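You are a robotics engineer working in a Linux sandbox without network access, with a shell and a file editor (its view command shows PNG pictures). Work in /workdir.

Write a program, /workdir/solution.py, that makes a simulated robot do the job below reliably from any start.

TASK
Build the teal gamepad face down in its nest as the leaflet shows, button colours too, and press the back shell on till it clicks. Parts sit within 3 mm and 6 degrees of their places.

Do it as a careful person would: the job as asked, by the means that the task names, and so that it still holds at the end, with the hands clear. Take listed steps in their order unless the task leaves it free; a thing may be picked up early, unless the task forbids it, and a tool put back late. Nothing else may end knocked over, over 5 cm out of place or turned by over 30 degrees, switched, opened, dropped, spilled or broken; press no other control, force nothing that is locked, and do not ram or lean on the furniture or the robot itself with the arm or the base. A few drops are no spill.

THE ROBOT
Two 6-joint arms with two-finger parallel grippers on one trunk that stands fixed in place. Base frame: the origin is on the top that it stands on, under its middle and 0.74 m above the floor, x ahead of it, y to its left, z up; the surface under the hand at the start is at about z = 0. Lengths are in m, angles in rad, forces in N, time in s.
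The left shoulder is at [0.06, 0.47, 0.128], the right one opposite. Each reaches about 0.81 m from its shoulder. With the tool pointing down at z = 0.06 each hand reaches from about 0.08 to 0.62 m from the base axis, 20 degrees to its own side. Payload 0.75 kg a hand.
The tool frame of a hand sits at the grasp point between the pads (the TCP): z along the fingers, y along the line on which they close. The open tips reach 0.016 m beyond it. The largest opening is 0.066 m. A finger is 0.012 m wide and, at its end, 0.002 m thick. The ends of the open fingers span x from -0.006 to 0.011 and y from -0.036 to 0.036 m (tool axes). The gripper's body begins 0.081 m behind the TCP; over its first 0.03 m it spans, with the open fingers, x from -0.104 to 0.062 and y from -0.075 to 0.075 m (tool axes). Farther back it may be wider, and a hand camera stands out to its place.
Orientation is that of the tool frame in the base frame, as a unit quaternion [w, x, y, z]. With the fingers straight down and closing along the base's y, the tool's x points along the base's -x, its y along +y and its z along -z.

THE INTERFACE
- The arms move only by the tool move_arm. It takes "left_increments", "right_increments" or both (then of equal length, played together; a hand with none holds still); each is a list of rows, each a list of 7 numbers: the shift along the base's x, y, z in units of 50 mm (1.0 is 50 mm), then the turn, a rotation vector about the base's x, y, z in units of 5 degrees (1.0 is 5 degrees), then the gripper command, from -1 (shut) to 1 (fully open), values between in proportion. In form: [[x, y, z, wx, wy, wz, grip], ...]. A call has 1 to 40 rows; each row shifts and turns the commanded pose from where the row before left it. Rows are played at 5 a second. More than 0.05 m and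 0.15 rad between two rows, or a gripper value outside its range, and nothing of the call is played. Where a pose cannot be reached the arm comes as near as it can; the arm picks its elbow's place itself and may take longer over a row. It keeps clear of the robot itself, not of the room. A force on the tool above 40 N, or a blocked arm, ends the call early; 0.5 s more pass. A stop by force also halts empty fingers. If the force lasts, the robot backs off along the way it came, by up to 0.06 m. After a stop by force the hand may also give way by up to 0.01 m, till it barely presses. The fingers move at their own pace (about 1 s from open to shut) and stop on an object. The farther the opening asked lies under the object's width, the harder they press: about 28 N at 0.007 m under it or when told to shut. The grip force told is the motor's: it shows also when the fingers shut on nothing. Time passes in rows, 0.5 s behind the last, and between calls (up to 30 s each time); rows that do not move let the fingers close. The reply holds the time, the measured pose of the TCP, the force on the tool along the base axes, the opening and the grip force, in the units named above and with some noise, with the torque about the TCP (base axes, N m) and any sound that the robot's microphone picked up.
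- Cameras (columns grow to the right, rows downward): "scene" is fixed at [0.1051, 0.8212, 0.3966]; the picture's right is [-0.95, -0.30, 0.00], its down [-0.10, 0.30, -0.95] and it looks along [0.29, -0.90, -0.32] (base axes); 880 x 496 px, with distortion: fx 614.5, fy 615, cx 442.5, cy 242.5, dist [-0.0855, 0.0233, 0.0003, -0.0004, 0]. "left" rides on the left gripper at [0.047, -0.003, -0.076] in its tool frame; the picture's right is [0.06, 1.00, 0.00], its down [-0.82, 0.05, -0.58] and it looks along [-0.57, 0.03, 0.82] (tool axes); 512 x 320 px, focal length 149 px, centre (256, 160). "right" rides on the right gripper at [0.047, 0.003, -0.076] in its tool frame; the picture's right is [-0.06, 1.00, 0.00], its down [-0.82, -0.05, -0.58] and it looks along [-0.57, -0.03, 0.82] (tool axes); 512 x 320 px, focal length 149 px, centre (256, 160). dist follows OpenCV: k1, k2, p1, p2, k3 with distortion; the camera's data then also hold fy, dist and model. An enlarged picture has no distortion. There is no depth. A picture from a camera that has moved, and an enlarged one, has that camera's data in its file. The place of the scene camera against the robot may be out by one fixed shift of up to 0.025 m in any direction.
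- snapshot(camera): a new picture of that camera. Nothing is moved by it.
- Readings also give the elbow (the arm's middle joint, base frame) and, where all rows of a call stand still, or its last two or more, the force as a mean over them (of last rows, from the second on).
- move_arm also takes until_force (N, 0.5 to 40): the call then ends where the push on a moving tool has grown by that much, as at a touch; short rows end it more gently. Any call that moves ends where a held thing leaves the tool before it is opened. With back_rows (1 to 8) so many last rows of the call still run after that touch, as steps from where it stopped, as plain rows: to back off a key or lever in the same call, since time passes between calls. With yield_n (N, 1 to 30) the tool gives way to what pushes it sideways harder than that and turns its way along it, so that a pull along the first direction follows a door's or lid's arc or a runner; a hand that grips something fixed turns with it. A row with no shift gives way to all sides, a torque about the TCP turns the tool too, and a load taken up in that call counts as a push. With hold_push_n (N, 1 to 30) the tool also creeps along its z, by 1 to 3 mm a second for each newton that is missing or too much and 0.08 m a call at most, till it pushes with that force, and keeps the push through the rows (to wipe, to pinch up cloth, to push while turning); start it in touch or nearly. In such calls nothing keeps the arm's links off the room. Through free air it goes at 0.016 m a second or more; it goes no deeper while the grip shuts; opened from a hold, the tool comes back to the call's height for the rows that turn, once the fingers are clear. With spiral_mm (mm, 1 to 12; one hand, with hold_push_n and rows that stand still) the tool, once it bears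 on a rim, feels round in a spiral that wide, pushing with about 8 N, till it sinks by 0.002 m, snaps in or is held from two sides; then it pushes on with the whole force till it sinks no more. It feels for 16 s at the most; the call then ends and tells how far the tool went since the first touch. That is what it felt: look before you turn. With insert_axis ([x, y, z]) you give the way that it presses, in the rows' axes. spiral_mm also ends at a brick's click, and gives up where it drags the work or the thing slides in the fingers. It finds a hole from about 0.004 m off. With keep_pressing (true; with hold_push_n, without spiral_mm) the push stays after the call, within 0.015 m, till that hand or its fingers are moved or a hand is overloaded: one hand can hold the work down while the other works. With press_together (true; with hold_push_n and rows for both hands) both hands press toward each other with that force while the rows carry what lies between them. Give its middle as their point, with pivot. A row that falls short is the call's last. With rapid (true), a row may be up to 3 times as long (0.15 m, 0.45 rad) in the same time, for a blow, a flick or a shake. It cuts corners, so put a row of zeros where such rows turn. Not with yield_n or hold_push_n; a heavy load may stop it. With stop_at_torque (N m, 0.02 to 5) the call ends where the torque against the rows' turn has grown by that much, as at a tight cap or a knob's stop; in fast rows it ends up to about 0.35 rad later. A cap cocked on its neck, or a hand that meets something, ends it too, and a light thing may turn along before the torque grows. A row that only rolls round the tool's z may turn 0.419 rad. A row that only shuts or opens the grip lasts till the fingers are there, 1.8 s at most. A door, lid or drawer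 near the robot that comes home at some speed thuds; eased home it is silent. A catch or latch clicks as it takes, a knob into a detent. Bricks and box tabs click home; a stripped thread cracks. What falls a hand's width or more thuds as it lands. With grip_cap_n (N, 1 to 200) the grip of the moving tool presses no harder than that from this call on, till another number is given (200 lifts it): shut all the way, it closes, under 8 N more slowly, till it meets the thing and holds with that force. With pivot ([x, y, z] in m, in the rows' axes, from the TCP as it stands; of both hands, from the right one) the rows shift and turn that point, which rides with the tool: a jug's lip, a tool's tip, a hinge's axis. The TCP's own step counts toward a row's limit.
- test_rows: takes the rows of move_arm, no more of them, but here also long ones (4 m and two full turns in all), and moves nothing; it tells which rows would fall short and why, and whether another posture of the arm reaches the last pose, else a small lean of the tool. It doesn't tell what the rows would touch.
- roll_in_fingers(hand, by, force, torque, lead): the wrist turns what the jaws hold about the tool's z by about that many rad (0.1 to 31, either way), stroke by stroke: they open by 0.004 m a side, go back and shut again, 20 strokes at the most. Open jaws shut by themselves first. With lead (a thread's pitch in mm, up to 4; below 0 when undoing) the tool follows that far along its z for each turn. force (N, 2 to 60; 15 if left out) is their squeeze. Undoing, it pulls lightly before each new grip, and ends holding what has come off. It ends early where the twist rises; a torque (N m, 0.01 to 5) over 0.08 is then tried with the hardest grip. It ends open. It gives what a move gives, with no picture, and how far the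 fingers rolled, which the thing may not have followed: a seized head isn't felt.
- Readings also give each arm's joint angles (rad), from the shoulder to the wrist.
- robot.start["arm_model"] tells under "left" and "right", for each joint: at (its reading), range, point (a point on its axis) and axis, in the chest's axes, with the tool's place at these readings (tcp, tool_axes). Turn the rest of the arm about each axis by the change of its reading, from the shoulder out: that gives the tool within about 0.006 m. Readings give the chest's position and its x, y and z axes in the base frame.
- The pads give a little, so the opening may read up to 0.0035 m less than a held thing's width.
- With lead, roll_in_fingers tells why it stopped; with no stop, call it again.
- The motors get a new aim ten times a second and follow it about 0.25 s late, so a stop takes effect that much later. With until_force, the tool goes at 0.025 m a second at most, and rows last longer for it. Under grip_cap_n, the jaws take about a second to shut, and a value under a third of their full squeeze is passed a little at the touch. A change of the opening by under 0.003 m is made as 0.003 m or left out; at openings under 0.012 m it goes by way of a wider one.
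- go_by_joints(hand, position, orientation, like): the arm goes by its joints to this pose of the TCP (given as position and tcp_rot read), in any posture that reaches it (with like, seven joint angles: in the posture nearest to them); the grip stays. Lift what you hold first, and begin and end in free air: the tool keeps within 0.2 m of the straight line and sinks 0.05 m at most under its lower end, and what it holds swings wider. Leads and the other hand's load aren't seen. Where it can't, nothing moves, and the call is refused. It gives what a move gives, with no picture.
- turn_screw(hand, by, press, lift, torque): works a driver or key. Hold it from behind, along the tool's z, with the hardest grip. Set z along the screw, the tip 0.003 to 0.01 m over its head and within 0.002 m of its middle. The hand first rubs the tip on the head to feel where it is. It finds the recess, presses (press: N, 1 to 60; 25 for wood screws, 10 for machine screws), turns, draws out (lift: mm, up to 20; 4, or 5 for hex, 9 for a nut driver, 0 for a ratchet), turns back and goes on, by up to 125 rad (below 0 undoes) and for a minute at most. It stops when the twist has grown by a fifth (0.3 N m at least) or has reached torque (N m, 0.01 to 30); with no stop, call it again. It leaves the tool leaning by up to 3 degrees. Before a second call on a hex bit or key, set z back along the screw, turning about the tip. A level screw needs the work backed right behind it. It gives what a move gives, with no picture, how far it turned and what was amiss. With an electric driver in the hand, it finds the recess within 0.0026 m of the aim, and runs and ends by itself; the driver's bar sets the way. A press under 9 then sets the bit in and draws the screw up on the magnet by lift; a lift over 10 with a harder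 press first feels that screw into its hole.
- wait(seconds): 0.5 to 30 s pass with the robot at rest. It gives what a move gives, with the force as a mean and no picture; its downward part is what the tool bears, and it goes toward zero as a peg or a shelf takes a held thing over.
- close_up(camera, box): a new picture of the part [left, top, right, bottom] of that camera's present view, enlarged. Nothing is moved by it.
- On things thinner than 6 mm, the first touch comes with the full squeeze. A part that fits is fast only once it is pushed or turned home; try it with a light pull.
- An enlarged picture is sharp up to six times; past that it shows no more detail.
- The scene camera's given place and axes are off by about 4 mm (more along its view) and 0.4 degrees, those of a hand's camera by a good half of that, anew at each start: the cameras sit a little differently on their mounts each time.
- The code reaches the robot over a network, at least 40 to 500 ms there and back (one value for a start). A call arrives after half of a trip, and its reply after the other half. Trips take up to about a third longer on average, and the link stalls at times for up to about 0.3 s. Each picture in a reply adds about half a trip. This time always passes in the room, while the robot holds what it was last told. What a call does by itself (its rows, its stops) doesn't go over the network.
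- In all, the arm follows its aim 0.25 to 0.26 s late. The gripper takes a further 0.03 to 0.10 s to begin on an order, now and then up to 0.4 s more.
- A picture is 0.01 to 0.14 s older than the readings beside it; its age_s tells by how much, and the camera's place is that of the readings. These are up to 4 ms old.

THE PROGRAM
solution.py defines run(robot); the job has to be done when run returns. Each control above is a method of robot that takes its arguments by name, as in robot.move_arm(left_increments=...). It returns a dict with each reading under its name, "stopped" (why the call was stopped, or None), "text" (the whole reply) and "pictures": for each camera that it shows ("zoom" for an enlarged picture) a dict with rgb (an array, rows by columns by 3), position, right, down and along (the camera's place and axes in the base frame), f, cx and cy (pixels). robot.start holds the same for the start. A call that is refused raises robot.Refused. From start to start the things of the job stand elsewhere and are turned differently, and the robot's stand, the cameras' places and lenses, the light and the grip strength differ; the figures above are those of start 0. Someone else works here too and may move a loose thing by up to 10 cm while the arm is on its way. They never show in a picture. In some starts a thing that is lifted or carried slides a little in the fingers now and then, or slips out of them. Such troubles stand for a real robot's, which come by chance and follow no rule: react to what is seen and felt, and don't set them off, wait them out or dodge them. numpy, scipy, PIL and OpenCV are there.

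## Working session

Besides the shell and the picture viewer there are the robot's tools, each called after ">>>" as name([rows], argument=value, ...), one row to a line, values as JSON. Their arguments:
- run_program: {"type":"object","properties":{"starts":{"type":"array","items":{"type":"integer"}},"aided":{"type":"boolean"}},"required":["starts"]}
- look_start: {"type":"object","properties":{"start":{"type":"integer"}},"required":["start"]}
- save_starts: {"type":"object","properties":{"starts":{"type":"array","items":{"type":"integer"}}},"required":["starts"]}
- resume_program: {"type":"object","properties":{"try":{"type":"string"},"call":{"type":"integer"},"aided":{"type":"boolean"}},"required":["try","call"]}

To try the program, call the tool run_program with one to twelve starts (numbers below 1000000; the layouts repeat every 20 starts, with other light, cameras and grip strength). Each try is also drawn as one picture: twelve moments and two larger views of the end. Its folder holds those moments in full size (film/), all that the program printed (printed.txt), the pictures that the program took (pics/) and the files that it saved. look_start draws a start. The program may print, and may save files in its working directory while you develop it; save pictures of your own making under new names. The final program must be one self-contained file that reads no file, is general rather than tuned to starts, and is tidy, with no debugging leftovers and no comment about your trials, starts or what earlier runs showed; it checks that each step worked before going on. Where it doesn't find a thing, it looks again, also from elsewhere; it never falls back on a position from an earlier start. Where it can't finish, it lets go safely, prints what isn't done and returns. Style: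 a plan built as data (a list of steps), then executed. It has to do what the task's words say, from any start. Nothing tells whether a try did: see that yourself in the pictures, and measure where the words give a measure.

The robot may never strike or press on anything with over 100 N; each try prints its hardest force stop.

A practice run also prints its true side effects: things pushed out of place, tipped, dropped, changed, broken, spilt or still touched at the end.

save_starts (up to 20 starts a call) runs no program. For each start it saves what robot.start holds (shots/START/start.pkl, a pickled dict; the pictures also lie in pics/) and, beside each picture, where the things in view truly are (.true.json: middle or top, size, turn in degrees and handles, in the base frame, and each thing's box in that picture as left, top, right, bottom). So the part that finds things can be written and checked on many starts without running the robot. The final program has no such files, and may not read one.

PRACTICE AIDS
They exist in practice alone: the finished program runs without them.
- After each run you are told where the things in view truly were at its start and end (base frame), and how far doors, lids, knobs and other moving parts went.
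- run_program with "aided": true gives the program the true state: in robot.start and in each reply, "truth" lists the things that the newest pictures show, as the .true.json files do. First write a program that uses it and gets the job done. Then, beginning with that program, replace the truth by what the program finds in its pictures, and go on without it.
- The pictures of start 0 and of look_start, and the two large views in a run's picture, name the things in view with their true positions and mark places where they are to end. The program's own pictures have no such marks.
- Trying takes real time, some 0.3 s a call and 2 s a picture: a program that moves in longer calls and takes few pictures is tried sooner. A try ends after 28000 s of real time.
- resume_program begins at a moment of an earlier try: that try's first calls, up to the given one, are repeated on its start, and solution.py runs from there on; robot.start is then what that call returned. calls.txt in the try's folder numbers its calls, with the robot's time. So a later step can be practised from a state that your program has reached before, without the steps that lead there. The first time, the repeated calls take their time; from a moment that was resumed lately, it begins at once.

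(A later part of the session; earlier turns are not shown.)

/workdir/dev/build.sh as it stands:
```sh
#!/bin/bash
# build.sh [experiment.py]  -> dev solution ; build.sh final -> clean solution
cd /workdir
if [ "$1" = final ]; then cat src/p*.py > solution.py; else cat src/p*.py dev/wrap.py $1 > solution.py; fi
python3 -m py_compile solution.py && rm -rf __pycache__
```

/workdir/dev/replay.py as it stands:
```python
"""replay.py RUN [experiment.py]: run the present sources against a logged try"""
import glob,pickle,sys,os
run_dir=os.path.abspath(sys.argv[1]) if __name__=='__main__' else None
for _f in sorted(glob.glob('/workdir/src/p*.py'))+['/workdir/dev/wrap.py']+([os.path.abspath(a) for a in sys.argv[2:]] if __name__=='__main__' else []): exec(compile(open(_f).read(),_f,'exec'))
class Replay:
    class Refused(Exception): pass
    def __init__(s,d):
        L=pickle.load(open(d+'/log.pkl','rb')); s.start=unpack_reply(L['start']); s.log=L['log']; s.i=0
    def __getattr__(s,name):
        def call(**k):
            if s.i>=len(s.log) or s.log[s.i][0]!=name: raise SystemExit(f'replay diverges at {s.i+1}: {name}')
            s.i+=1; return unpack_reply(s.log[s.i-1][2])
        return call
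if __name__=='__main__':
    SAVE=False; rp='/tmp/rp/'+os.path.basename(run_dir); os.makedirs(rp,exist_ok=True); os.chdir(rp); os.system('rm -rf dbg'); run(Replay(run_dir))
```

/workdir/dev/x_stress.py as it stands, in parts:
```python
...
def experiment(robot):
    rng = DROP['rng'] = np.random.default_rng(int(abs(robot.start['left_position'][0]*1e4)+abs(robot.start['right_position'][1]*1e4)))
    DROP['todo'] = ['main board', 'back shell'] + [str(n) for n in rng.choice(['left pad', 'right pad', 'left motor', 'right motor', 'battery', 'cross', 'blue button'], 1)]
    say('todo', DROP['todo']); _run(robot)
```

>>> resume_program(try="026_start210", call=488)

```text
start 210: the program ran to its end; ended at 1082 s after 60 calls; force stops 0; side effects: none; picture: runs/029_start210/film.png
truly, at the start (base frame, m): red pad button middle [0.356, -0.135, 0.013], turned -173.0 degrees; yellow pad button middle [0.429, -0.013, 0.013], turned -35.0 degrees; blue pad button middle [0.405, 0.022, 0.013], turned 149.0 degrees; green pad button middle [0.37, -0.217, 0.013], turned -75.0 degrees; direction cross middle [0.354, 0.29, 0.008], turned 39.0 degrees; contact pad middle [0.305, 0.14, 0.016], turned -90.0 degrees; contact pad middle [0.305, 0.2, 0.016], turned -90.0 degrees; main board middle [0.446, -0.237, 0.022], turned -90.0 degrees; flat battery middle [0.345, -0.265, 0.011], turned -90.0 degrees; upright rumble motor middle [0.385, -0.176, 0.017], turned -102.0 degrees; upright rumble motor middle [0.21, -0.073, 0.013], turned 8.0 degrees; teal back shell middle [0.416, 0.145, 0.015], turned -90.0 degrees; front shell middle [0.328, -0.05, 0.032], turned -90.0 degrees; grey work board middle [0.35, -0.05, 0.022], turned -90.0 degrees; teal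 gamepad leaflet middle [0.6, -0.007, 0.133], turned -91.0 degrees; blue jack plug middle [0.438, -0.476, 0.006], turned -90.0 degrees
truly, at the end (base frame, m): red pad button middle [0.365, -0.001, 0.025], turned 79.0 degrees; yellow pad button middle [0.351, 0.012, 0.025], turned 11.0 degrees; blue pad button middle [0.339, -0.001, 0.025], turned -168.0 degrees; green pad button middle [0.351, -0.014, 0.025], turned 0.0 degrees; direction cross middle [0.352, -0.097, 0.026], turned 0.0 degrees; contact pad middle [0.352, -0.097, 0.033], turned -146.0 degrees; contact pad middle [0.351, -0.001, 0.033], turned -45.0 degrees; main board middle [0.345, -0.048, 0.026], turned -91.0 degrees; flat battery middle [0.341, -0.048, 0.042], turned -91.0 degrees; upright rumble motor middle [0.3, -0.113, 0.038], turned -90.0 degrees; upright rumble motor middle [0.3, 0.017, 0.038], turned -89.0 degrees; teal back shell middle [0.416, 0.146, 0.015], turned -90.0 degrees; yellow cloth middle [0.299, 0.502, 0.023], its own corners [[0.297, 0.508, 0.001], [0.269, 0.407, 0.001], [0.282, 0.477, 0.06], [0.32, 0.62, 0.001]], 22% lying open; blue jack plug middle [0.438, -0.476, 0.006], turned -90.0 degrees; blue patch lead middle [0.304, -0.578, 0.002]; yellow patch lead middle [0.329, -0.578, 0.002]
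[0] case 026_start210 488
[60] sim 1082 real 220 cpu 102
```

>>> resume_program(try="026_start215", call=590)

```text
start 215: the program ran to its end; ended at 1611 s after 133 calls; force stops 0; side effects: none; picture: runs/030_start215/film.png
truly, at the start (base frame, m): red pad button middle [0.445, -0.063, 0.007], turned 9.0 degrees; yellow pad button middle [0.445, 0.049, 0.007], turned -8.0 degrees; blue pad button middle [0.416, -0.192, 0.013], turned 55.0 degrees; green pad button middle [0.423, -0.019, 0.013], turned 36.0 degrees; direction cross middle [0.228, 0.04, 0.014], turned 180.0 degrees; contact pad middle [0.255, 0.09, 0.016], turned -90.0 degrees; contact pad middle [0.255, 0.15, 0.016], turned -90.0 degrees; main board middle [0.38, -0.285, 0.022], turned -90.0 degrees; flat battery middle [0.295, -0.287, 0.011], turned 170.0 degrees; upright rumble motor middle [0.45, -0.127, 0.011], turned 89.0 degrees; upright rumble motor middle [0.234, -0.262, 0.017], turned -139.0 degrees; teal back shell middle [0.366, 0.095, 0.015], turned -90.0 degrees; front shell middle [0.278, -0.1, 0.032], turned -90.0 degrees; grey work board middle [0.3, -0.1, 0.022], turned -90.0 degrees; teal gamepad leaflet middle [0.565, -0.1, 0.133], turned -90.0 degrees; yellow cloth middle [0.249, 0.451, 0.023], its own corners [[0.248, 0.458, 0.001], [0.219, 0.357, 0.001], [0.232, 0.427, 0.06], [0.27, 0.569, 0.001]], 22% lying open
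truly, at the end (base frame, m): yellow pad button middle [0.303, -0.035, 0.025], turned -55.0 degrees; blue pad button middle [0.29, -0.048, 0.025], turned -11.0 degrees; direction cross middle [0.303, -0.145, 0.026], turned 0.0 degrees; contact pad middle [0.303, -0.145, 0.033], turned -165.0 degrees; contact pad middle [0.303, -0.049, 0.033], turned -72.0 degrees; main board middle [0.297, -0.097, 0.026], turned -89.0 degrees; flat battery middle [0.292, -0.097, 0.042], turned -89.0 degrees; upright rumble motor middle [0.252, -0.031, 0.038], turned -90.0 degrees; upright rumble motor middle [0.252, -0.161, 0.038], turned -92.0 degrees; teal back shell middle [0.281, -0.096, 0.044], turned -90.0 degrees; yellow cloth middle [0.249, 0.451, 0.023], its own corners [[0.248, 0.458, 0.001], [0.219, 0.357, 0.001], [0.232, 0.427, 0.06], [0.27, 0.569, 0.001]], 22% lying open; blue jack plug middle [0.388, -0.526, 0.006], turned -90.0 degrees; yellow jack plug middle [0.416, -0.544, 0.006], turned -90.0 degrees; blue patch lead middle [0.253, -0.628, 0.002]; front shell middle [0.281, -0.096, 0.032], turned -90.0 degrees; yellow patch lead middle [0.278, -0.628, 0.002]
[0] case 026_start215 590
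[50] The left motor has been upset and is set in anew.
[132] The back shell has clicked home.
[133] sim 1610 real 512 cpu 168
```

>>> resume_program(try="026_start216", call=540)

```text
start 216: the program ran to its end; ended at 1240 s after 86 calls; force stops 0; side effects: none; picture: runs/031_start216/film.png
truly, at the start (base frame, m): red pad button middle [0.384, -0.284, 0.013], turned 102.0 degrees; yellow pad button middle [0.454, -0.033, 0.013], turned 97.0 degrees; blue pad button middle [0.383, -0.318, 0.013], turned -87.0 degrees; green pad button middle [0.498, -0.297, 0.006], turned -96.0 degrees; direction cross middle [0.233, 0.001, 0.014], turned -39.0 degrees; contact pad middle [0.305, 0.09, 0.016], turned -90.0 degrees; contact pad middle [0.305, 0.15, 0.016], turned -90.0 degrees; main board middle [0.43, -0.285, 0.022], turned -90.0 degrees; flat battery middle [0.345, -0.315, 0.011], turned -90.0 degrees; upright rumble motor middle [0.453, -0.104, 0.017], turned -34.0 degrees; upright rumble motor middle [0.233, -0.204, 0.017], turned 126.0 degrees; teal back shell middle [0.416, 0.095, 0.015], turned -90.0 degrees; front shell middle [0.328, -0.1, 0.032], turned -90.0 degrees; grey work board middle [0.35, -0.1, 0.022], turned -90.0 degrees; teal gamepad leaflet middle [0.618, -0.069, 0.133], turned -91.0 degrees; yellow cloth middle [0.299, 0.452, 0.023], its own corners [[0.297, 0.458, 0.001], [0.269, 0.357, 0.001], [0.282, 0.427, 0.06], [0.32, 0.57, 0.001]], 22% lying open
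truly, at the end (base frame, m): red pad button middle [0.365, -0.052, 0.025], turned 83.0 degrees; yellow pad button middle [0.351, -0.038, 0.025], turned -54.0 degrees; blue pad button middle [0.339, -0.052, 0.025], turned -65.0 degrees; green pad button middle [0.351, -0.065, 0.025], turned -8.0 degrees; direction cross middle [0.352, -0.147, 0.026], turned -90.0 degrees; contact pad middle [0.352, -0.147, 0.033], turned -144.0 degrees; contact pad middle [0.351, -0.052, 0.033], turned -37.0 degrees; main board middle [0.345, -0.1, 0.026], turned -91.0 degrees; flat battery middle [0.34, -0.099, 0.042], turned -91.0 degrees; upright rumble motor middle [0.3, -0.035, 0.038], turned -90.0 degrees; upright rumble motor middle [0.3, -0.164, 0.038], turned -92.0 degrees; teal back shell middle [0.416, 0.095, 0.015], turned -90.0 degrees; yellow cloth middle [0.299, 0.452, 0.023], its own corners [[0.297, 0.458, 0.001], [0.269, 0.357, 0.001], [0.282, 0.427, 0.06], [0.32, 0.57, 0.001]], 22% lying open; blue jack plug middle [0.438, -0.526, 0.006], turned -90.0 degrees; blue patch lead middle [0.304, -0.628, 0.002]; yellow patch lead middle [0.329, -0.628, 0.002]
[0] case 026_start216 540
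[86] sim 1240 real 306 cpu 104
```

>>> resume_program(try="026_start218", call=273)

```text
start 218: the program ran to its end; ended at 613 s after 42 calls; force stops 0; side effects: none; picture: runs/032_start218/film.png
truly, at the start (base frame, m): red pad button middle [0.491, -0.119, 0.007], turned -11.0 degrees; yellow pad button middle [0.432, -0.068, 0.013], turned -150.0 degrees; blue pad button middle [0.478, -0.157, 0.013], turned -131.0 degrees; green pad button middle [0.38, -0.13, 0.013], turned -6.0 degrees; direction cross middle [0.247, 0.133, 0.014], turned 42.0 degrees; contact pad middle [0.305, 0.14, 0.016], turned -90.0 degrees; contact pad middle [0.305, 0.2, 0.016], turned -90.0 degrees; main board middle [0.43, -0.235, 0.022], turned -90.0 degrees; flat battery middle [0.345, -0.265, 0.011], turned -90.0 degrees; upright rumble motor middle [0.345, -0.185, 0.017], turned -90.0 degrees; upright rumble motor middle [0.254, -0.165, 0.017], turned 35.0 degrees; teal back shell middle [0.416, 0.145, 0.015], turned -90.0 degrees; front shell middle [0.328, -0.05, 0.032], turned -90.0 degrees; grey work board middle [0.35, -0.05, 0.022], turned -90.0 degrees; teal gamepad leaflet middle [0.621, -0.101, 0.133], turned -91.0 degrees; yellow cloth middle [0.299, 0.501, 0.023], its own corners [[0.298, 0.508, 0.001], [0.269, 0.407, 0.001], [0.282, 0.477, 0.06], [0.32, 0.619, 0.001]], 22% lying open
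truly, at the end (base frame, m): green pad button middle [0.351, -0.015, 0.025], turned -21.0 degrees; direction cross middle [0.352, -0.098, 0.026], turned 0.0 degrees; contact pad middle [0.352, -0.098, 0.033], turned 143.0 degrees; contact pad middle [0.351, -0.002, 0.033], turned -105.0 degrees; main board middle [0.43, -0.235, 0.022], turned -90.0 degrees; flat battery middle [0.345, -0.265, 0.011], turned -90.0 degrees; upright rumble motor middle [0.345, -0.185, 0.017], turned -90.0 degrees; upright rumble motor middle [0.254, -0.165, 0.017], turned 35.0 degrees; teal back shell middle [0.416, 0.145, 0.015], turned -90.0 degrees; yellow cloth middle [0.299, 0.501, 0.023], its own corners [[0.298, 0.508, 0.001], [0.269, 0.407, 0.001], [0.282, 0.477, 0.06], [0.32, 0.619, 0.001]], 22% lying open; blue jack plug middle [0.438, -0.476, 0.006], turned -90.0 degrees; blue patch lead middle [0.303, -0.578, 0.002]; yellow patch lead middle [0.328, -0.578, 0.002]; white patch lead middle [0.354, -0.578, 0.002]; yellow jack plug middle [0.466, -0.494, 0.006], turned -90.0 degrees; red patch lead middle [0.381, -0.578, 0.002]
[0] case 026_start218 273
[42] sim 612 real 102 cpu 24
```

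>>> resume_program(try="026_start219", call=299)

```text
start 219: the program ran to its end; ended at 715 s after 41 calls; force stops 0; side effects: none; picture: runs/033_start219/film.png
truly, at the start (base frame, m): red pad button middle [0.442, -0.199, 0.007], turned 9.0 degrees; yellow pad button middle [0.36, -0.065, 0.013], turned -37.0 degrees; blue pad button middle [0.325, -0.24, 0.013], turned 125.0 degrees; green pad button middle [0.287, -0.002, 0.013], turned -172.0 degrees; direction cross middle [0.227, 0.199, 0.014], turned 21.0 degrees; contact pad middle [0.255, 0.09, 0.016], turned -90.0 degrees; contact pad middle [0.255, 0.15, 0.016], turned -90.0 degrees; main board middle [0.38, -0.285, 0.022], turned -90.0 degrees; flat battery middle [0.295, -0.315, 0.011], turned -90.0 degrees; upright rumble motor middle [0.427, -0.099, 0.017], turned -74.0 degrees; upright rumble motor middle [0.179, -0.225, 0.017], turned 118.0 degrees; teal back shell middle [0.366, 0.095, 0.015], turned -90.0 degrees; front shell middle [0.278, -0.1, 0.032], turned -90.0 degrees; grey work board middle [0.3, -0.1, 0.022], turned -90.0 degrees; teal gamepad leaflet middle [0.563, -0.119, 0.133], turned -90.0 degrees; yellow cloth middle [0.249, 0.451, 0.023], its own corners [[0.248, 0.458, 0.001], [0.219, 0.357, 0.001], [0.232, 0.427, 0.06], [0.27, 0.569, 0.001]], 22% lying open
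truly, at the end (base frame, m): red pad button middle [0.315, -0.052, 0.025], turned -4.0 degrees; yellow pad button middle [0.302, -0.039, 0.025], turned -143.0 degrees; blue pad button middle [0.289, -0.052, 0.025], turned 114.0 degrees; green pad button middle [0.301, -0.065, 0.025], turned -153.0 degrees; direction cross middle [0.302, -0.147, 0.026], turned -90.0 degrees; contact pad middle [0.302, -0.148, 0.033], turned -172.0 degrees; contact pad middle [0.301, -0.052, 0.033], turned -37.0 degrees; main board middle [0.38, -0.285, 0.022], turned -90.0 degrees; flat battery middle [0.295, -0.315, 0.011], turned -90.0 degrees; upright rumble motor middle [0.427, -0.099, 0.017], turned -74.0 degrees; upright rumble motor middle [0.179, -0.225, 0.017], turned 118.0 degrees; teal back shell middle [0.366, 0.095, 0.015], turned -90.0 degrees; yellow cloth middle [0.249, 0.451, 0.023], its own corners [[0.248, 0.458, 0.001], [0.219, 0.357, 0.001], [0.232, 0.427, 0.06], [0.27, 0.569, 0.001]], 22% lying open; blue jack plug middle [0.388, -0.526, 0.006], turned -90.0 degrees; yellow jack plug middle [0.416, -0.544, 0.006], turned -90.0 degrees; front shell middle [0.279, -0.1, 0.032], turned -90.0 degrees
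[0] case 026_start219 299
[41] sim 715 real 100 cpu 22
```

```bash
cd /workdir/dev; for r in 029_start210 031_start216 030_start215; do grep -E "located|plan|>>>|not conf|grip" ../runs/$r/dev.txt | cut -c1-140; echo; done; cat dvm.py; python3 dvm.py 2 029_start210:r59 031_start216:r85 032_start218:r41 033_start219:r40
```

```text
[0 0s] >>> case 026_start210 488
[21 974s] located [ 342.8 -151.3   22.1] tilt 35.8 yaw -0.8 s0.90
[30 1020s] plan right final c1.9 w30 o42.0 pick az 89 lean -26 put az 90 lean 10 q3 1.01
[39 1046s]   grip 28.9
[60 1082s] >>> sim 1082 real 220 cpu 102

[0 0s] >>> case 026_start216 540
[17 1068s] located [ 353.4 -198.7   18.9] tilt 58.7 yaw 16.2 s0.70
[26 1120s] plan right RELAY [304.  44.  19.] c35.9 w9 o21.0 pick az 106 lean 33 put az -104 lean 33 q3 0.93
[37 1149s]   grip 7.8
[57 1188s] located [311.8  42.2   6.2] tilt 0.0 yaw 165.7 s0.95
[57 1188s] plan right final c1.2 w30 o42.0 pick az 76 lean -5 put az -89 lean -5 q3 1.40
[66 1206s]   grip 28.7
[86 1240s] >>> sim 1240 real 306 cpu 104

[0 0s] >>> case 026_start215 590
[7 1261s] located [280.4 -69.2  46. ] tilt 6.8 yaw 2.4 s0.92
[7 1261s] plan right RELAY [ 281. -290.    6.] c1.5 w58.3 o66.0 pick az 92 lean -7 put az 30 lean -0 q3 2.28
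[17 1292s]   grip 57.1
[32 1316s] located [ 281.7 -289.1    7.8] tilt 0.1 yaw -60.3 s0.90
[50 1429s] >>> The left motor has been upset and is set in anew.
[52 1432s] located [247.  -34.6  26.7] tilt 0.0 yaw 15.2 s0.83
[52 1432s] plan left final c1.0 w22 o34.0 pick az -45 lean 0 put az -60 lean -0 q3 1.01
[61 1469s]   grip 20.6
[80 1494s] plan right final c0.8 w58.3 o66.0 pick az 30 lean 0 put az 90 lean -0 q3 1.62
[91 1532s]   grip 57.1
[115 1583s]   grip 0.0
[132 1607s] >>> The back shell has clicked home.
[133 1610s] >>> sim 1610 real 512 cpu 168

"""dvm.py COLS RUN:call[_k] ... raw with prefix r"""
from lv import *
from replay import _print
ims=[]
for a in sys.argv[2:]:
    run,c=a.split(':'); run=run if '_' in run else [d for d in sorted(os.listdir('/workdir/runs')) if d.endswith('start'+run)][-1]
    raw=c[0]=='r'; c=c.lstrip('r'); c,k=(c.split('_')+['0'])[:2]; c=int(c)
    f=f'/workdir/runs/{run}/dbg/{c:04d}_{k}.jpg'
    if os.path.exists(f) and not raw: ims.append(cv2.imread(f))
    elif c in looks(run): B,v=state(run,c); ims.append(draw(v,[],text=str(c)))
    else: _print('no',c)
sheet(ims,int(sys.argv[1]))
```

View /workdir/v/a.png

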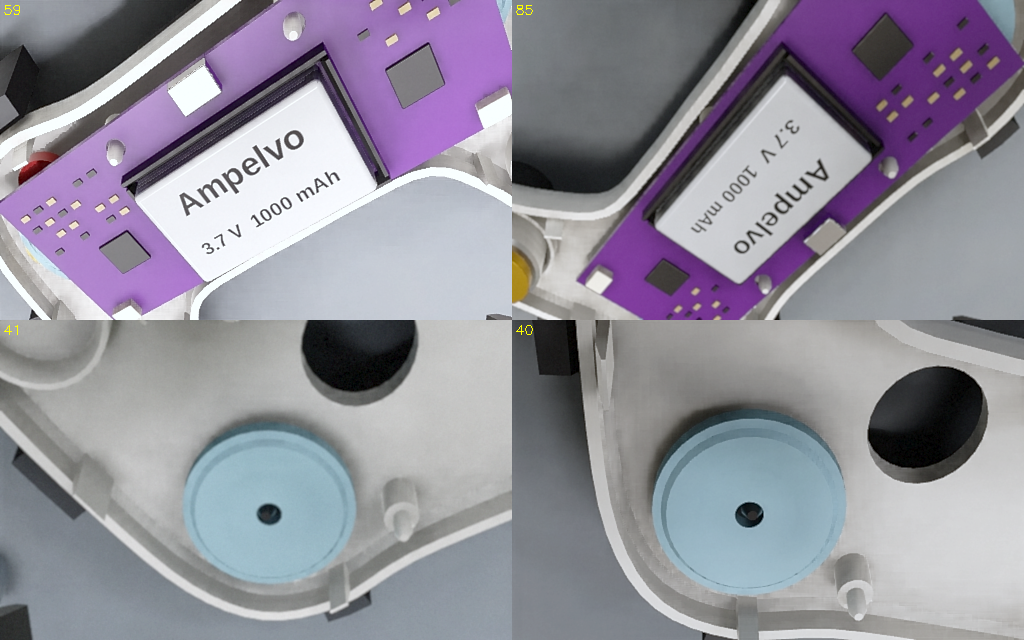

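```bash
cd /workdir/dev; rm -rf src_034; cp -r ../src src_034; sed -i "s/\['left pad', 'right pad', 'left motor', 'right motor', 'battery', 'cross', 'blue button'\], 1)/['left pad', 'right pad', 'left motor', 'right motor', 'battery', 'battery'], 1)/" x_stress.py; ./build.sh dev/x_stress.py
```

```text
(no output)
```

>>> run_program(starts=[301,303,305,307,308,311,313,314])

```text
start 301: the program ran to its end; ended at 1691 s after 726 calls; force stops 0; side effects: none; picture: runs/034_start301/film.png
truly, at the start (base frame, m): red pad button middle [0.386, 0.026, 0.013], turned -133.0 degrees; yellow pad button middle [0.477, -0.152, 0.013], turned -13.0 degrees; blue pad button middle [0.393, -0.034, 0.013], turned 0.0 degrees; green pad button middle [0.379, -0.174, 0.013], turned -115.0 degrees; direction cross middle [0.235, 0.106, 0.014], turned 112.0 degrees; contact pad middle [0.305, 0.14, 0.016], turned -90.0 degrees; contact pad middle [0.305, 0.2, 0.016], turned -90.0 degrees; main board middle [0.43, -0.235, 0.022], turned -90.0 degrees; flat battery middle [0.345, -0.265, 0.011], turned -90.0 degrees; upright rumble motor middle [0.499, -0.003, 0.011], turned -94.0 degrees; upright rumble motor middle [0.209, -0.241, 0.011], turned 6.0 degrees; teal back shell middle [0.416, 0.145, 0.015], turned -90.0 degrees; front shell middle [0.328, -0.05, 0.032], turned -90.0 degrees; grey work board middle [0.35, -0.05, 0.022], turned -90.0 degrees; teal gamepad leaflet middle [0.614, 0.03, 0.133], turned -89.0 degrees; yellow cloth middle [0.299, 0.502, 0.023], its own corners [[0.297, 0.508, 0.001], [0.269, 0.407, 0.001], [0.282, 0.477, 0.06], [0.32, 0.62, 0.001]], 22% lying open
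truly, at the end (base frame, m): red pad button middle [0.366, 0.001, 0.025], turned -11.0 degrees; blue pad button middle [0.34, 0.001, 0.025], turned 41.0 degrees; green pad button middle [0.353, -0.012, 0.025], turned -34.0 degrees; direction cross middle [0.353, -0.095, 0.026], turned 0.0 degrees; contact pad middle [0.353, -0.096, 0.033], turned -145.0 degrees; contact pad middle [0.353, 0.001, 0.033], turned -107.0 degrees; main board middle [0.347, -0.048, 0.026], turned -89.0 degrees; flat battery middle [0.343, -0.048, 0.042], turned -89.0 degrees; teal back shell middle [0.331, -0.047, 0.044], turned -90.0 degrees; yellow cloth middle [0.299, 0.502, 0.023], its own corners [[0.297, 0.508, 0.001], [0.269, 0.407, 0.001], [0.282, 0.477, 0.06], [0.32, 0.62, 0.001]], 22% lying open; blue jack plug middle [0.438, -0.476, 0.006], turned -90.0 degrees; blue patch lead middle [0.304, -0.578, 0.002]; yellow patch lead middle [0.329, -0.578, 0.002]; white patch lead middle [0.354, -0.578, 0.002]; yellow jack plug middle [0.466, -0.494, 0.006], turned -90.0 degrees; red patch lead middle [0.381, -0.578, 0.002]
[38] The leaflet shows: {'far': 'red', 'left': 'yellow', 'near': 'blue', 'right': 'green'}
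[327] Trouble: the fingers do not get around the right pad.
[499] Trouble: the main board has left the fingers.
[564] Trouble: the battery has left the fingers.
[633] Trouble: the back shell has left the fingers.
[725] The back shell has clicked home.
[726] sim 1691 real 2519 cpu 477

start 303: the program ran to its end; ended at 837 s after 298 calls; force stops 0; side effects: none; picture: runs/034_start303/film.png
truly, at the start (base frame, m): red pad button middle [0.371, -0.19, 0.013], turned -31.0 degrees; yellow pad button middle [0.396, -0.13, 0.013], turned 25.0 degrees; blue pad button middle [0.459, 0.043, 0.013], turned 94.0 degrees; green pad button middle [0.49, -0.155, 0.007], turned 103.0 degrees; direction cross middle [0.237, 0.15, 0.014], turned 66.0 degrees; contact pad middle [0.305, 0.14, 0.016], turned -90.0 degrees; contact pad middle [0.305, 0.2, 0.016], turned -90.0 degrees; main board middle [0.43, -0.235, 0.022], turned -90.0 degrees; flat battery middle [0.362, -0.254, 0.011], turned 74.0 degrees; upright rumble motor middle [0.445, -0.142, 0.017], turned -80.0 degrees; upright rumble motor middle [0.254, -0.279, 0.017], turned -17.0 degrees; teal back shell middle [0.416, 0.145, 0.015], turned -90.0 degrees; front shell middle [0.328, -0.05, 0.032], turned -90.0 degrees; grey work board middle [0.35, -0.05, 0.022], turned -90.0 degrees; teal gamepad leaflet middle [0.617, -0.057, 0.133], turned -90.0 degrees; yellow cloth middle [0.299, 0.502, 0.023], its own corners [[0.297, 0.508, 0.001], [0.269, 0.407, 0.001], [0.282, 0.477, 0.06], [0.32, 0.62, 0.001]], 22% lying open
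truly, at the end (base frame, m): red pad button middle [0.365, -0.002, 0.025], turned -79.0 degrees; yellow pad button middle [0.351, 0.011, 0.025], turned -7.0 degrees; blue pad button middle [0.338, -0.002, 0.025], turned 144.0 degrees; green pad button middle [0.352, -0.015, 0.025], turned 146.0 degrees; direction cross middle [0.276, 0.086, 0.014], turned 45.0 degrees; contact pad middle [0.305, 0.14, 0.016], turned -90.0 degrees; contact pad middle [0.305, 0.2, 0.016], turned -90.0 degrees; main board middle [0.43, -0.235, 0.022], turned -90.0 degrees; flat battery middle [0.362, -0.254, 0.011], turned 74.0 degrees; upright rumble motor middle [0.445, -0.142, 0.017], turned -80.0 degrees; upright rumble motor middle [0.254, -0.279, 0.017], turned -17.0 degrees; teal back shell middle [0.416, 0.145, 0.015], turned -90.0 degrees; yellow cloth middle [0.299, 0.502, 0.023], its own corners [[0.297, 0.508, 0.001], [0.269, 0.407, 0.001], [0.282, 0.477, 0.06], [0.32, 0.62, 0.001]], 22% lying open; blue jack plug middle [0.438, -0.476, 0.006], turned -90.0 degrees; blue patch lead middle [0.304, -0.578, 0.002]; yellow patch lead middle [0.329, -0.578, 0.002]
[38] The leaflet shows: {'far': 'red', 'left': 'yellow', 'near': 'blue', 'right': 'green'}
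[184] Trouble: the cross is no longer where it was.
[193] Trouble: the cross is no longer where it was.
[204] Trouble: the cross is no longer where it was.
[215] Trouble: the cross is no longer where it was.
[226] Trouble: the cross is no longer where it was.
[239] Trouble: the cross is no longer where it was.
[252] Trouble: the cross is no longer where it was.
[297] Trouble: the cross is no longer where it was.
[297] Not done: install cross; install left pad; install right pad; install left motor; install right motor; install main board; install battery; install back shell; press home back shell
[298] sim 837 real 1182 cpu 230

start 305: the program ran to its end; ended at 1625 s after 652 calls; force stops 0; side effects: none; picture: runs/034_start305/film.png
truly, at the start (base frame, m): red pad button middle [0.336, -0.232, 0.013], turned 152.0 degrees; yellow pad button middle [0.4, -0.113, 0.013], turned 50.0 degrees; blue pad button middle [0.475, -0.102, 0.013], turned -116.0 degrees; green pad button middle [0.358, -0.191, 0.013], turned -78.0 degrees; direction cross middle [0.235, 0.029, 0.014], turned -62.0 degrees; contact pad middle [0.305, 0.09, 0.016], turned -90.0 degrees; contact pad middle [0.305, 0.15, 0.016], turned -90.0 degrees; main board middle [0.43, -0.285, 0.022], turned -90.0 degrees; flat battery middle [0.356, -0.314, 0.011], turned -113.0 degrees; upright rumble motor middle [0.493, -0.236, 0.013], turned -134.0 degrees; upright rumble motor middle [0.238, -0.332, 0.017], turned -167.0 degrees; teal back shell middle [0.416, 0.095, 0.015], turned -90.0 degrees; front shell middle [0.328, -0.1, 0.032], turned -90.0 degrees; grey work board middle [0.35, -0.1, 0.022], turned -90.0 degrees; teal gamepad leaflet middle [0.622, -0.082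, 0.133], turned -89.0 degrees; blue jack plug middle [0.438, -0.526, 0.006], turned -90.0 degrees
truly, at the end (base frame, m): red pad button middle [0.368, -0.046, 0.025], turned 101.0 degrees; green pad button middle [0.355, -0.06, 0.025], turned -86.0 degrees; direction cross middle [0.354, -0.143, 0.026], turned 180.0 degrees; contact pad middle [0.354, -0.143, 0.033], turned -143.0 degrees; contact pad middle [0.355, -0.047, 0.033], turned -32.0 degrees; main board middle [0.349, -0.095, 0.026], turned -89.0 degrees; flat battery middle [0.344, -0.095, 0.042], turned -89.0 degrees; upright rumble motor middle [0.304, -0.159, 0.038], turned -92.0 degrees; teal back shell middle [0.332, -0.094, 0.044], turned -90.0 degrees; yellow cloth middle [0.299, 0.452, 0.023], its own corners [[0.297, 0.458, 0.001], [0.269, 0.357, 0.001], [0.282, 0.427, 0.06], [0.32, 0.57, 0.001]], 22% lying open; blue jack plug middle [0.438, -0.526, 0.006], turned -90.0 degrees; blue patch lead middle [0.304, -0.628, 0.002]; yellow patch lead middle [0.329, -0.628, 0.002]; yellow jack plug middle [0.466, -0.544, 0.006], turned -90.0 degrees; white patch lead middle [0.354, -0.628, 0.002]; front shell middle [0.332, -0.094, 0.032], turned -90.0 degrees
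[38] The leaflet shows: {'far': 'red', 'left': 'yellow', 'near': 'blue', 'right': 'green'}
[412] Trouble: the main board has left the fingers.
[481] Trouble: the battery has left the fingers.
[555] Trouble: the back shell has left the fingers.
[651] The back shell has clicked home.
[652] sim 1625 real 2453 cpu 475

start 307: the program ran to its end; ended at 1698 s after 733 calls; force stops 0; side effects: none; picture: runs/034_start307/film.png
truly, at the start (base frame, m): red pad button middle [0.492, 0.068, 0.007], turned -128.0 degrees; yellow pad button middle [0.382, -0.228, 0.013], turned 131.0 degrees; blue pad button middle [0.5, -0.159, 0.006], turned -49.0 degrees; green pad button middle [0.397, -0.152, 0.013], turned 1.0 degrees; direction cross middle [0.358, 0.28, 0.008], turned -101.0 degrees; contact pad middle [0.305, 0.14, 0.016], turned -90.0 degrees; contact pad middle [0.305, 0.2, 0.016], turned -90.0 degrees; main board middle [0.43, -0.235, 0.022], turned -90.0 degrees; flat battery middle [0.468, -0.079, 0.011], turned -19.0 degrees; upright rumble motor middle [0.357, -0.161, 0.017], turned -104.0 degrees; upright rumble motor middle [0.175, -0.1, 0.011], turned 78.0 degrees; teal back shell middle [0.416, 0.145, 0.015], turned -90.0 degrees; front shell middle [0.328, -0.05, 0.032], turned -90.0 degrees; grey work board middle [0.35, -0.05, 0.022], turned -90.0 degrees; teal gamepad leaflet middle [0.615, -0.05, 0.133], turned -90.0 degrees; blue jack plug middle [0.438, -0.476, 0.006], turned -90.0 degrees
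truly, at the end (base frame, m): red pad button middle [0.366, 0.002, 0.024], turned -124.0 degrees; yellow pad button middle [0.353, 0.015, 0.024], turned -149.0 degrees; green pad button middle [0.353, -0.012, 0.024], turned 12.0 degrees; direction cross middle [0.353, -0.095, 0.026], turned -180.0 degrees; contact pad middle [0.35, -0.099, 0.037], turned -42.0 degrees; contact pad middle [0.353, 0.001, 0.033], turned -43.0 degrees; main board middle [0.347, -0.047, 0.027], turned -90.0 degrees; upright rumble motor middle [0.302, -0.112, 0.038], turned -92.0 degrees; teal back shell middle [0.33, -0.046, 0.044], turned -90.0 degrees; yellow cloth middle [0.299, 0.502, 0.023], its own corners [[0.297, 0.508, 0.001], [0.269, 0.407, 0.001], [0.282, 0.477, 0.06], [0.32, 0.62, 0.001]], 22% lying open; blue jack plug middle [0.438, -0.476, 0.006], turned -90.0 degrees; blue patch lead middle [0.304, -0.578, 0.002]; yellow patch lead middle [0.329, -0.578, 0.002]; white patch lead middle [0.354, -0.578, 0.002]; yellow jack plug middle [0.466, -0.494, 0.006], turned -90.0 degrees; red patch lead middle [0.381, -0.578, 0.002]
[38] The leaflet shows: {'far': 'red', 'left': 'yellow', 'near': 'blue', 'right': 'green'}
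[342] Trouble: the fingers missed the right pad.
[366] Trouble: the right pad has left the fingers.
[542] Trouble: the main board has left the fingers.
[649] Trouble: the back shell has left the fingers.
[732] The back shell has clicked home.
[733] sim 1698 real 2588 cpu 507

start 308: the program ran to its end; ended at 1502 s after 676 calls; force stops 0; side effects: none; picture: runs/034_start308/film.png
truly, at the start (base frame, m): red pad button middle [0.409, -0.056, 0.013], turned 170.0 degrees; yellow pad button middle [0.373, 0.078, 0.013], turned 110.0 degrees; blue pad button middle [0.407, 0.007, 0.013], turned -83.0 degrees; green pad button middle [0.491, 0.167, 0.007], turned -16.0 degrees; direction cross middle [0.247, 0.091, 0.014], turned 101.0 degrees; contact pad middle [0.305, 0.19, 0.016], turned -90.0 degrees; contact pad middle [0.305, 0.25, 0.016], turned -90.0 degrees; main board middle [0.457, -0.164, 0.022], turned -58.0 degrees; flat battery middle [0.345, -0.215, 0.011], turned -90.0 degrees; upright rumble motor middle [0.454, -0.015, 0.017], turned 96.0 degrees; upright rumble motor middle [0.177, -0.038, 0.011], turned -99.0 degrees; teal back shell middle [0.416, 0.195, 0.015], turned -90.0 degrees; front shell middle [0.328, 0.0, 0.032], turned -90.0 degrees; grey work board middle [0.35, 0.0, 0.022], turned -90.0 degrees; teal gamepad leaflet middle [0.615, 0.0, 0.133], turned -90.0 degrees; yellow cloth middle [0.299, 0.552, 0.023], its own corners [[0.297, 0.558, 0.001], [0.269, 0.457, 0.001], [0.281, 0.527, 0.06], [0.32, 0.67, 0.001]], 22% lying open
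truly, at the end (base frame, m): red pad button middle [0.367, 0.05, 0.025], turned -163.0 degrees; yellow pad button middle [0.354, 0.062, 0.025], turned 124.0 degrees; blue pad button middle [0.341, 0.049, 0.025], turned -56.0 degrees; green pad button middle [0.354, 0.036, 0.025], turned 147.0 degrees; upright rumble motor middle [0.303, 0.067, 0.038], turned -90.0 degrees; teal back shell middle [0.331, 0.002, 0.044], turned -90.0 degrees; yellow cloth middle [0.299, 0.552, 0.023], its own corners [[0.297, 0.558, 0.001], [0.269, 0.457, 0.001], [0.281, 0.527, 0.06], [0.32, 0.67, 0.001]], 22% lying open; blue patch lead middle [0.304, -0.528, 0.002]; yellow patch lead middle [0.329, -0.528, 0.002]; blue jack plug middle [0.438, -0.426, 0.006], turned -90.0 degrees; white patch lead middle [0.354, -0.528, 0.002]; red patch lead middle [0.381, -0.528, 0.002]; yellow jack plug middle [0.466, -0.444, 0.006], turned -90.0 degrees; green patch lead middle [0.408, -0.528, 0.002]; white jack plug middle [0.494, -0.462, 0.006], turned -90.0 degrees; red jack plug middle [0.523, -0.48, 0.006], turned -90.0 degrees
[38] The leaflet shows: {'far': 'red', 'left': 'yellow', 'near': 'blue', 'right': 'green'}
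[368] Trouble: the main board has left the fingers.
[428] Trouble: the right arm was stopped in row 4 (right hand): the held thing left the tool.
[497] Trouble: the battery has left the fingers.
[563] Trouble: the back shell has left the fingers.
[675] The back shell has clicked home.
[676] sim 1502 real 2525 cpu 577

start 311: the program ran to its end; ended at 1616 s after 696 calls; force stops 0; side effects: none; picture: runs/034_start311/film.png
truly, at the start (base frame, m): red pad button middle [0.495, -0.147, 0.007], turned 149.0 degrees; yellow pad button middle [0.339, -0.215, 0.013], turned 143.0 degrees; blue pad button middle [0.396, -0.061, 0.013], turned -23.0 degrees; green pad button middle [0.375, -0.178, 0.013], turned 26.0 degrees; direction cross middle [0.374, 0.319, 0.008], turned 79.0 degrees; contact pad middle [0.305, 0.14, 0.016], turned -90.0 degrees; contact pad middle [0.305, 0.2, 0.016], turned -90.0 degrees; main board middle [0.43, -0.235, 0.022], turned -90.0 degrees; flat battery middle [0.428, -0.129, 0.011], turned -167.0 degrees; upright rumble motor middle [0.489, -0.082, 0.014], turned 111.0 degrees; upright rumble motor middle [0.237, -0.194, 0.017], turned -76.0 degrees; teal back shell middle [0.416, 0.145, 0.015], turned -90.0 degrees; front shell middle [0.328, -0.05, 0.032], turned -90.0 degrees; grey work board middle [0.35, -0.05, 0.022], turned -90.0 degrees; teal gamepad leaflet middle [0.615, -0.05, 0.133], turned -90.0 degrees; blue jack plug middle [0.438, -0.476, 0.006], turned -90.0 degrees
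truly, at the end (base frame, m): yellow pad button middle [0.352, 0.013, 0.025], turned -169.0 degrees; blue pad button middle [0.339, 0.0, 0.025], turned -21.0 degrees; green pad button middle [0.353, -0.012, 0.025], turned 102.0 degrees; direction cross middle [0.352, -0.096, 0.026], turned 0.0 degrees; contact pad middle [0.352, -0.096, 0.033], turned -164.0 degrees; contact pad middle [0.352, 0.0, 0.033], turned -141.0 degrees; main board middle [0.346, -0.048, 0.026], turned -90.0 degrees; flat battery middle [0.341, -0.049, 0.042], turned -90.0 degrees; teal back shell middle [0.33, -0.048, 0.044], turned -90.0 degrees; yellow cloth middle [0.299, 0.501, 0.023], its own corners [[0.298, 0.508, 0.001], [0.269, 0.407, 0.001], [0.282, 0.477, 0.06], [0.32, 0.619, 0.001]], 22% lying open; blue jack plug middle [0.438, -0.476, 0.006], turned -90.0 degrees; blue patch lead middle [0.303, -0.578, 0.002]; yellow patch lead middle [0.328, -0.578, 0.002]; white patch lead middle [0.354, -0.578, 0.002]; yellow jack plug middle [0.466, -0.494, 0.006], turned -90.0 degrees; red patch lead middle [0.381, -0.578, 0.002]
[38] The leaflet shows: {'far': 'red', 'left': 'yellow', 'near': 'blue', 'right': 'green'}
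[300] Trouble: the left pad has left the fingers.
[497] Trouble: the main board has left the fingers.
[598] Trouble: the back shell has left the fingers.
[695] The back shell has clicked home.
[696] sim 1615 real 2470 cpu 563

start 313: the program ran to its end; ended at 1568 s after 703 calls; force stops 0; side effects: none; picture: runs/034_start313/film.png
truly, at the start (base frame, m): red pad button middle [0.425, -0.034, 0.013], turned 12.0 degrees; yellow pad button middle [0.449, 0.022, 0.006], turned 136.0 degrees; green pad button middle [0.379, -0.048, 0.013], turned 118.0 degrees; direction cross middle [0.185, 0.189, 0.014], turned -19.0 degrees; contact pad middle [0.255, 0.24, 0.016], turned -90.0 degrees; contact pad middle [0.255, 0.3, 0.016], turned -90.0 degrees; main board middle [0.38, -0.135, 0.022], turned -90.0 degrees; flat battery middle [0.295, -0.165, 0.011], turned -90.0 degrees; upright rumble motor middle [0.295, -0.085, 0.017], turned -90.0 degrees; upright rumble motor middle [0.12, 0.029, 0.011], turned -102.0 degrees; teal back shell middle [0.366, 0.245, 0.015], turned -90.0 degrees; front shell middle [0.278, 0.05, 0.032], turned -90.0 degrees; grey work board middle [0.3, 0.05, 0.022], turned -90.0 degrees; teal gamepad leaflet middle [0.567, 0.071, 0.133], turned -89.0 degrees; blue jack plug middle [0.388, -0.376, 0.006], turned -90.0 degrees; yellow jack plug middle [0.416, -0.394, 0.006], turned -90.0 degrees
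truly, at the end (base frame, m): green pad button middle [0.303, 0.082, 0.025], turned -79.0 degrees; direction cross middle [0.303, -0.001, 0.026], turned -90.0 degrees; contact pad middle [0.303, 0.0, 0.033], turned -44.0 degrees; contact pad middle [0.303, 0.095, 0.033], turned -44.0 degrees; main board middle [0.297, 0.048, 0.026], turned -91.0 degrees; flat battery middle [0.292, 0.048, 0.042], turned -91.0 degrees; upright rumble motor middle [0.252, -0.018, 0.038], turned -90.0 degrees; teal back shell middle [0.281, 0.047, 0.044], turned -90.0 degrees; blue patch lead middle [0.253, -0.478, 0.002]; yellow patch lead middle [0.278, -0.478, 0.002]; white patch lead middle [0.304, -0.478, 0.002]; blue jack plug middle [0.388, -0.376, 0.006], turned -90.0 degrees; red patch lead middle [0.331, -0.478, 0.002]; green patch lead middle [0.358, -0.478, 0.002]; yellow jack plug middle [0.416, -0.394, 0.006], turned -90.0 degrees; white jack plug middle [0.444, -0.412, 0.006], turned -90.0 degrees
[39] The leaflet shows: {'far': 'red', 'left': 'yellow', 'near': 'blue', 'right': 'green'}
[159] Trouble: the fingers missed the blue button.
[458] Trouble: the main board has left the fingers.
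[531] Trouble: the battery has left the fingers.
[614] Trouble: the back shell has left the fingers.
[702] The back shell has clicked home.
[703] sim 1568 real 2527 cpu 543

start 314: the program ran to its end; ended at 1556 s after 655 calls; force stops 0; side effects: none; picture: runs/034_start314/film.png
truly, at the start (base frame, m): red pad button middle [0.282, 0.074, 0.013], turned -120.0 degrees; yellow pad button middle [0.366, -0.264, 0.013], turned -162.0 degrees; blue pad button middle [0.426, -0.037, 0.013], turned -79.0 degrees; green pad button middle [0.438, 0.023, 0.007], turned 44.0 degrees; direction cross middle [0.199, 0.172, 0.014], turned -34.0 degrees; contact pad middle [0.255, 0.14, 0.016], turned -90.0 degrees; contact pad middle [0.255, 0.2, 0.016], turned -90.0 degrees; main board middle [0.417, -0.267, 0.022], turned 91.0 degrees; flat battery middle [0.426, -0.13, 0.011], turned 19.0 degrees; upright rumble motor middle [0.319, -0.17, 0.017], turned -5.0 degrees; upright rumble motor middle [0.207, -0.199, 0.017], turned -57.0 degrees; teal back shell middle [0.366, 0.145, 0.015], turned -90.0 degrees; front shell middle [0.278, -0.05, 0.032], turned -90.0 degrees; grey work board middle [0.3, -0.05, 0.022], turned -90.0 degrees; teal gamepad leaflet middle [0.567, -0.038, 0.133], turned -91.0 degrees; yellow cloth middle [0.249, 0.501, 0.023], its own corners [[0.248, 0.508, 0.001], [0.219, 0.407, 0.001], [0.232, 0.477, 0.06], [0.27, 0.619, 0.001]], 22% lying open
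truly, at the end (base frame, m): red pad button middle [0.316, 0.0, 0.025], turned -56.0 degrees; yellow pad button middle [0.303, 0.013, 0.025], turned 3.0 degrees; direction cross middle [0.303, -0.097, 0.026], turned -90.0 degrees; contact pad middle [0.303, -0.097, 0.033], turned -144.0 degrees; contact pad middle [0.303, 0.0, 0.033], turned -129.0 degrees; main board middle [0.297, -0.049, 0.026], turned -90.0 degrees; flat battery middle [0.292, -0.049, 0.042], turned -90.0 degrees; upright rumble motor middle [0.252, 0.017, 0.038], turned -91.0 degrees; teal back shell middle [0.281, -0.048, 0.044], turned -90.0 degrees; yellow cloth middle [0.249, 0.501, 0.023], its own corners [[0.248, 0.508, 0.001], [0.219, 0.407, 0.001], [0.232, 0.477, 0.06], [0.27, 0.619, 0.001]], 22% lying open; blue jack plug middle [0.388, -0.476, 0.006], turned -90.0 degrees; yellow jack plug middle [0.416, -0.494, 0.006], turned -90.0 degrees; blue patch lead middle [0.253, -0.578, 0.002]; yellow patch lead middle [0.278, -0.578, 0.002]; white patch lead middle [0.304, -0.578, 0.002]; red patch lead middle [0.331, -0.578, 0.002]
[38] The leaflet shows: {'far': 'red', 'left': 'yellow', 'near': 'blue', 'right': 'green'}
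[273] Trouble: the left pad has left the fingers.
[444] Trouble: the main board has left the fingers.
[581] Trouble: the back shell has left the fingers.
[654] The back shell has clicked home.
[655] sim 1555 real 2325 cpu 450
```

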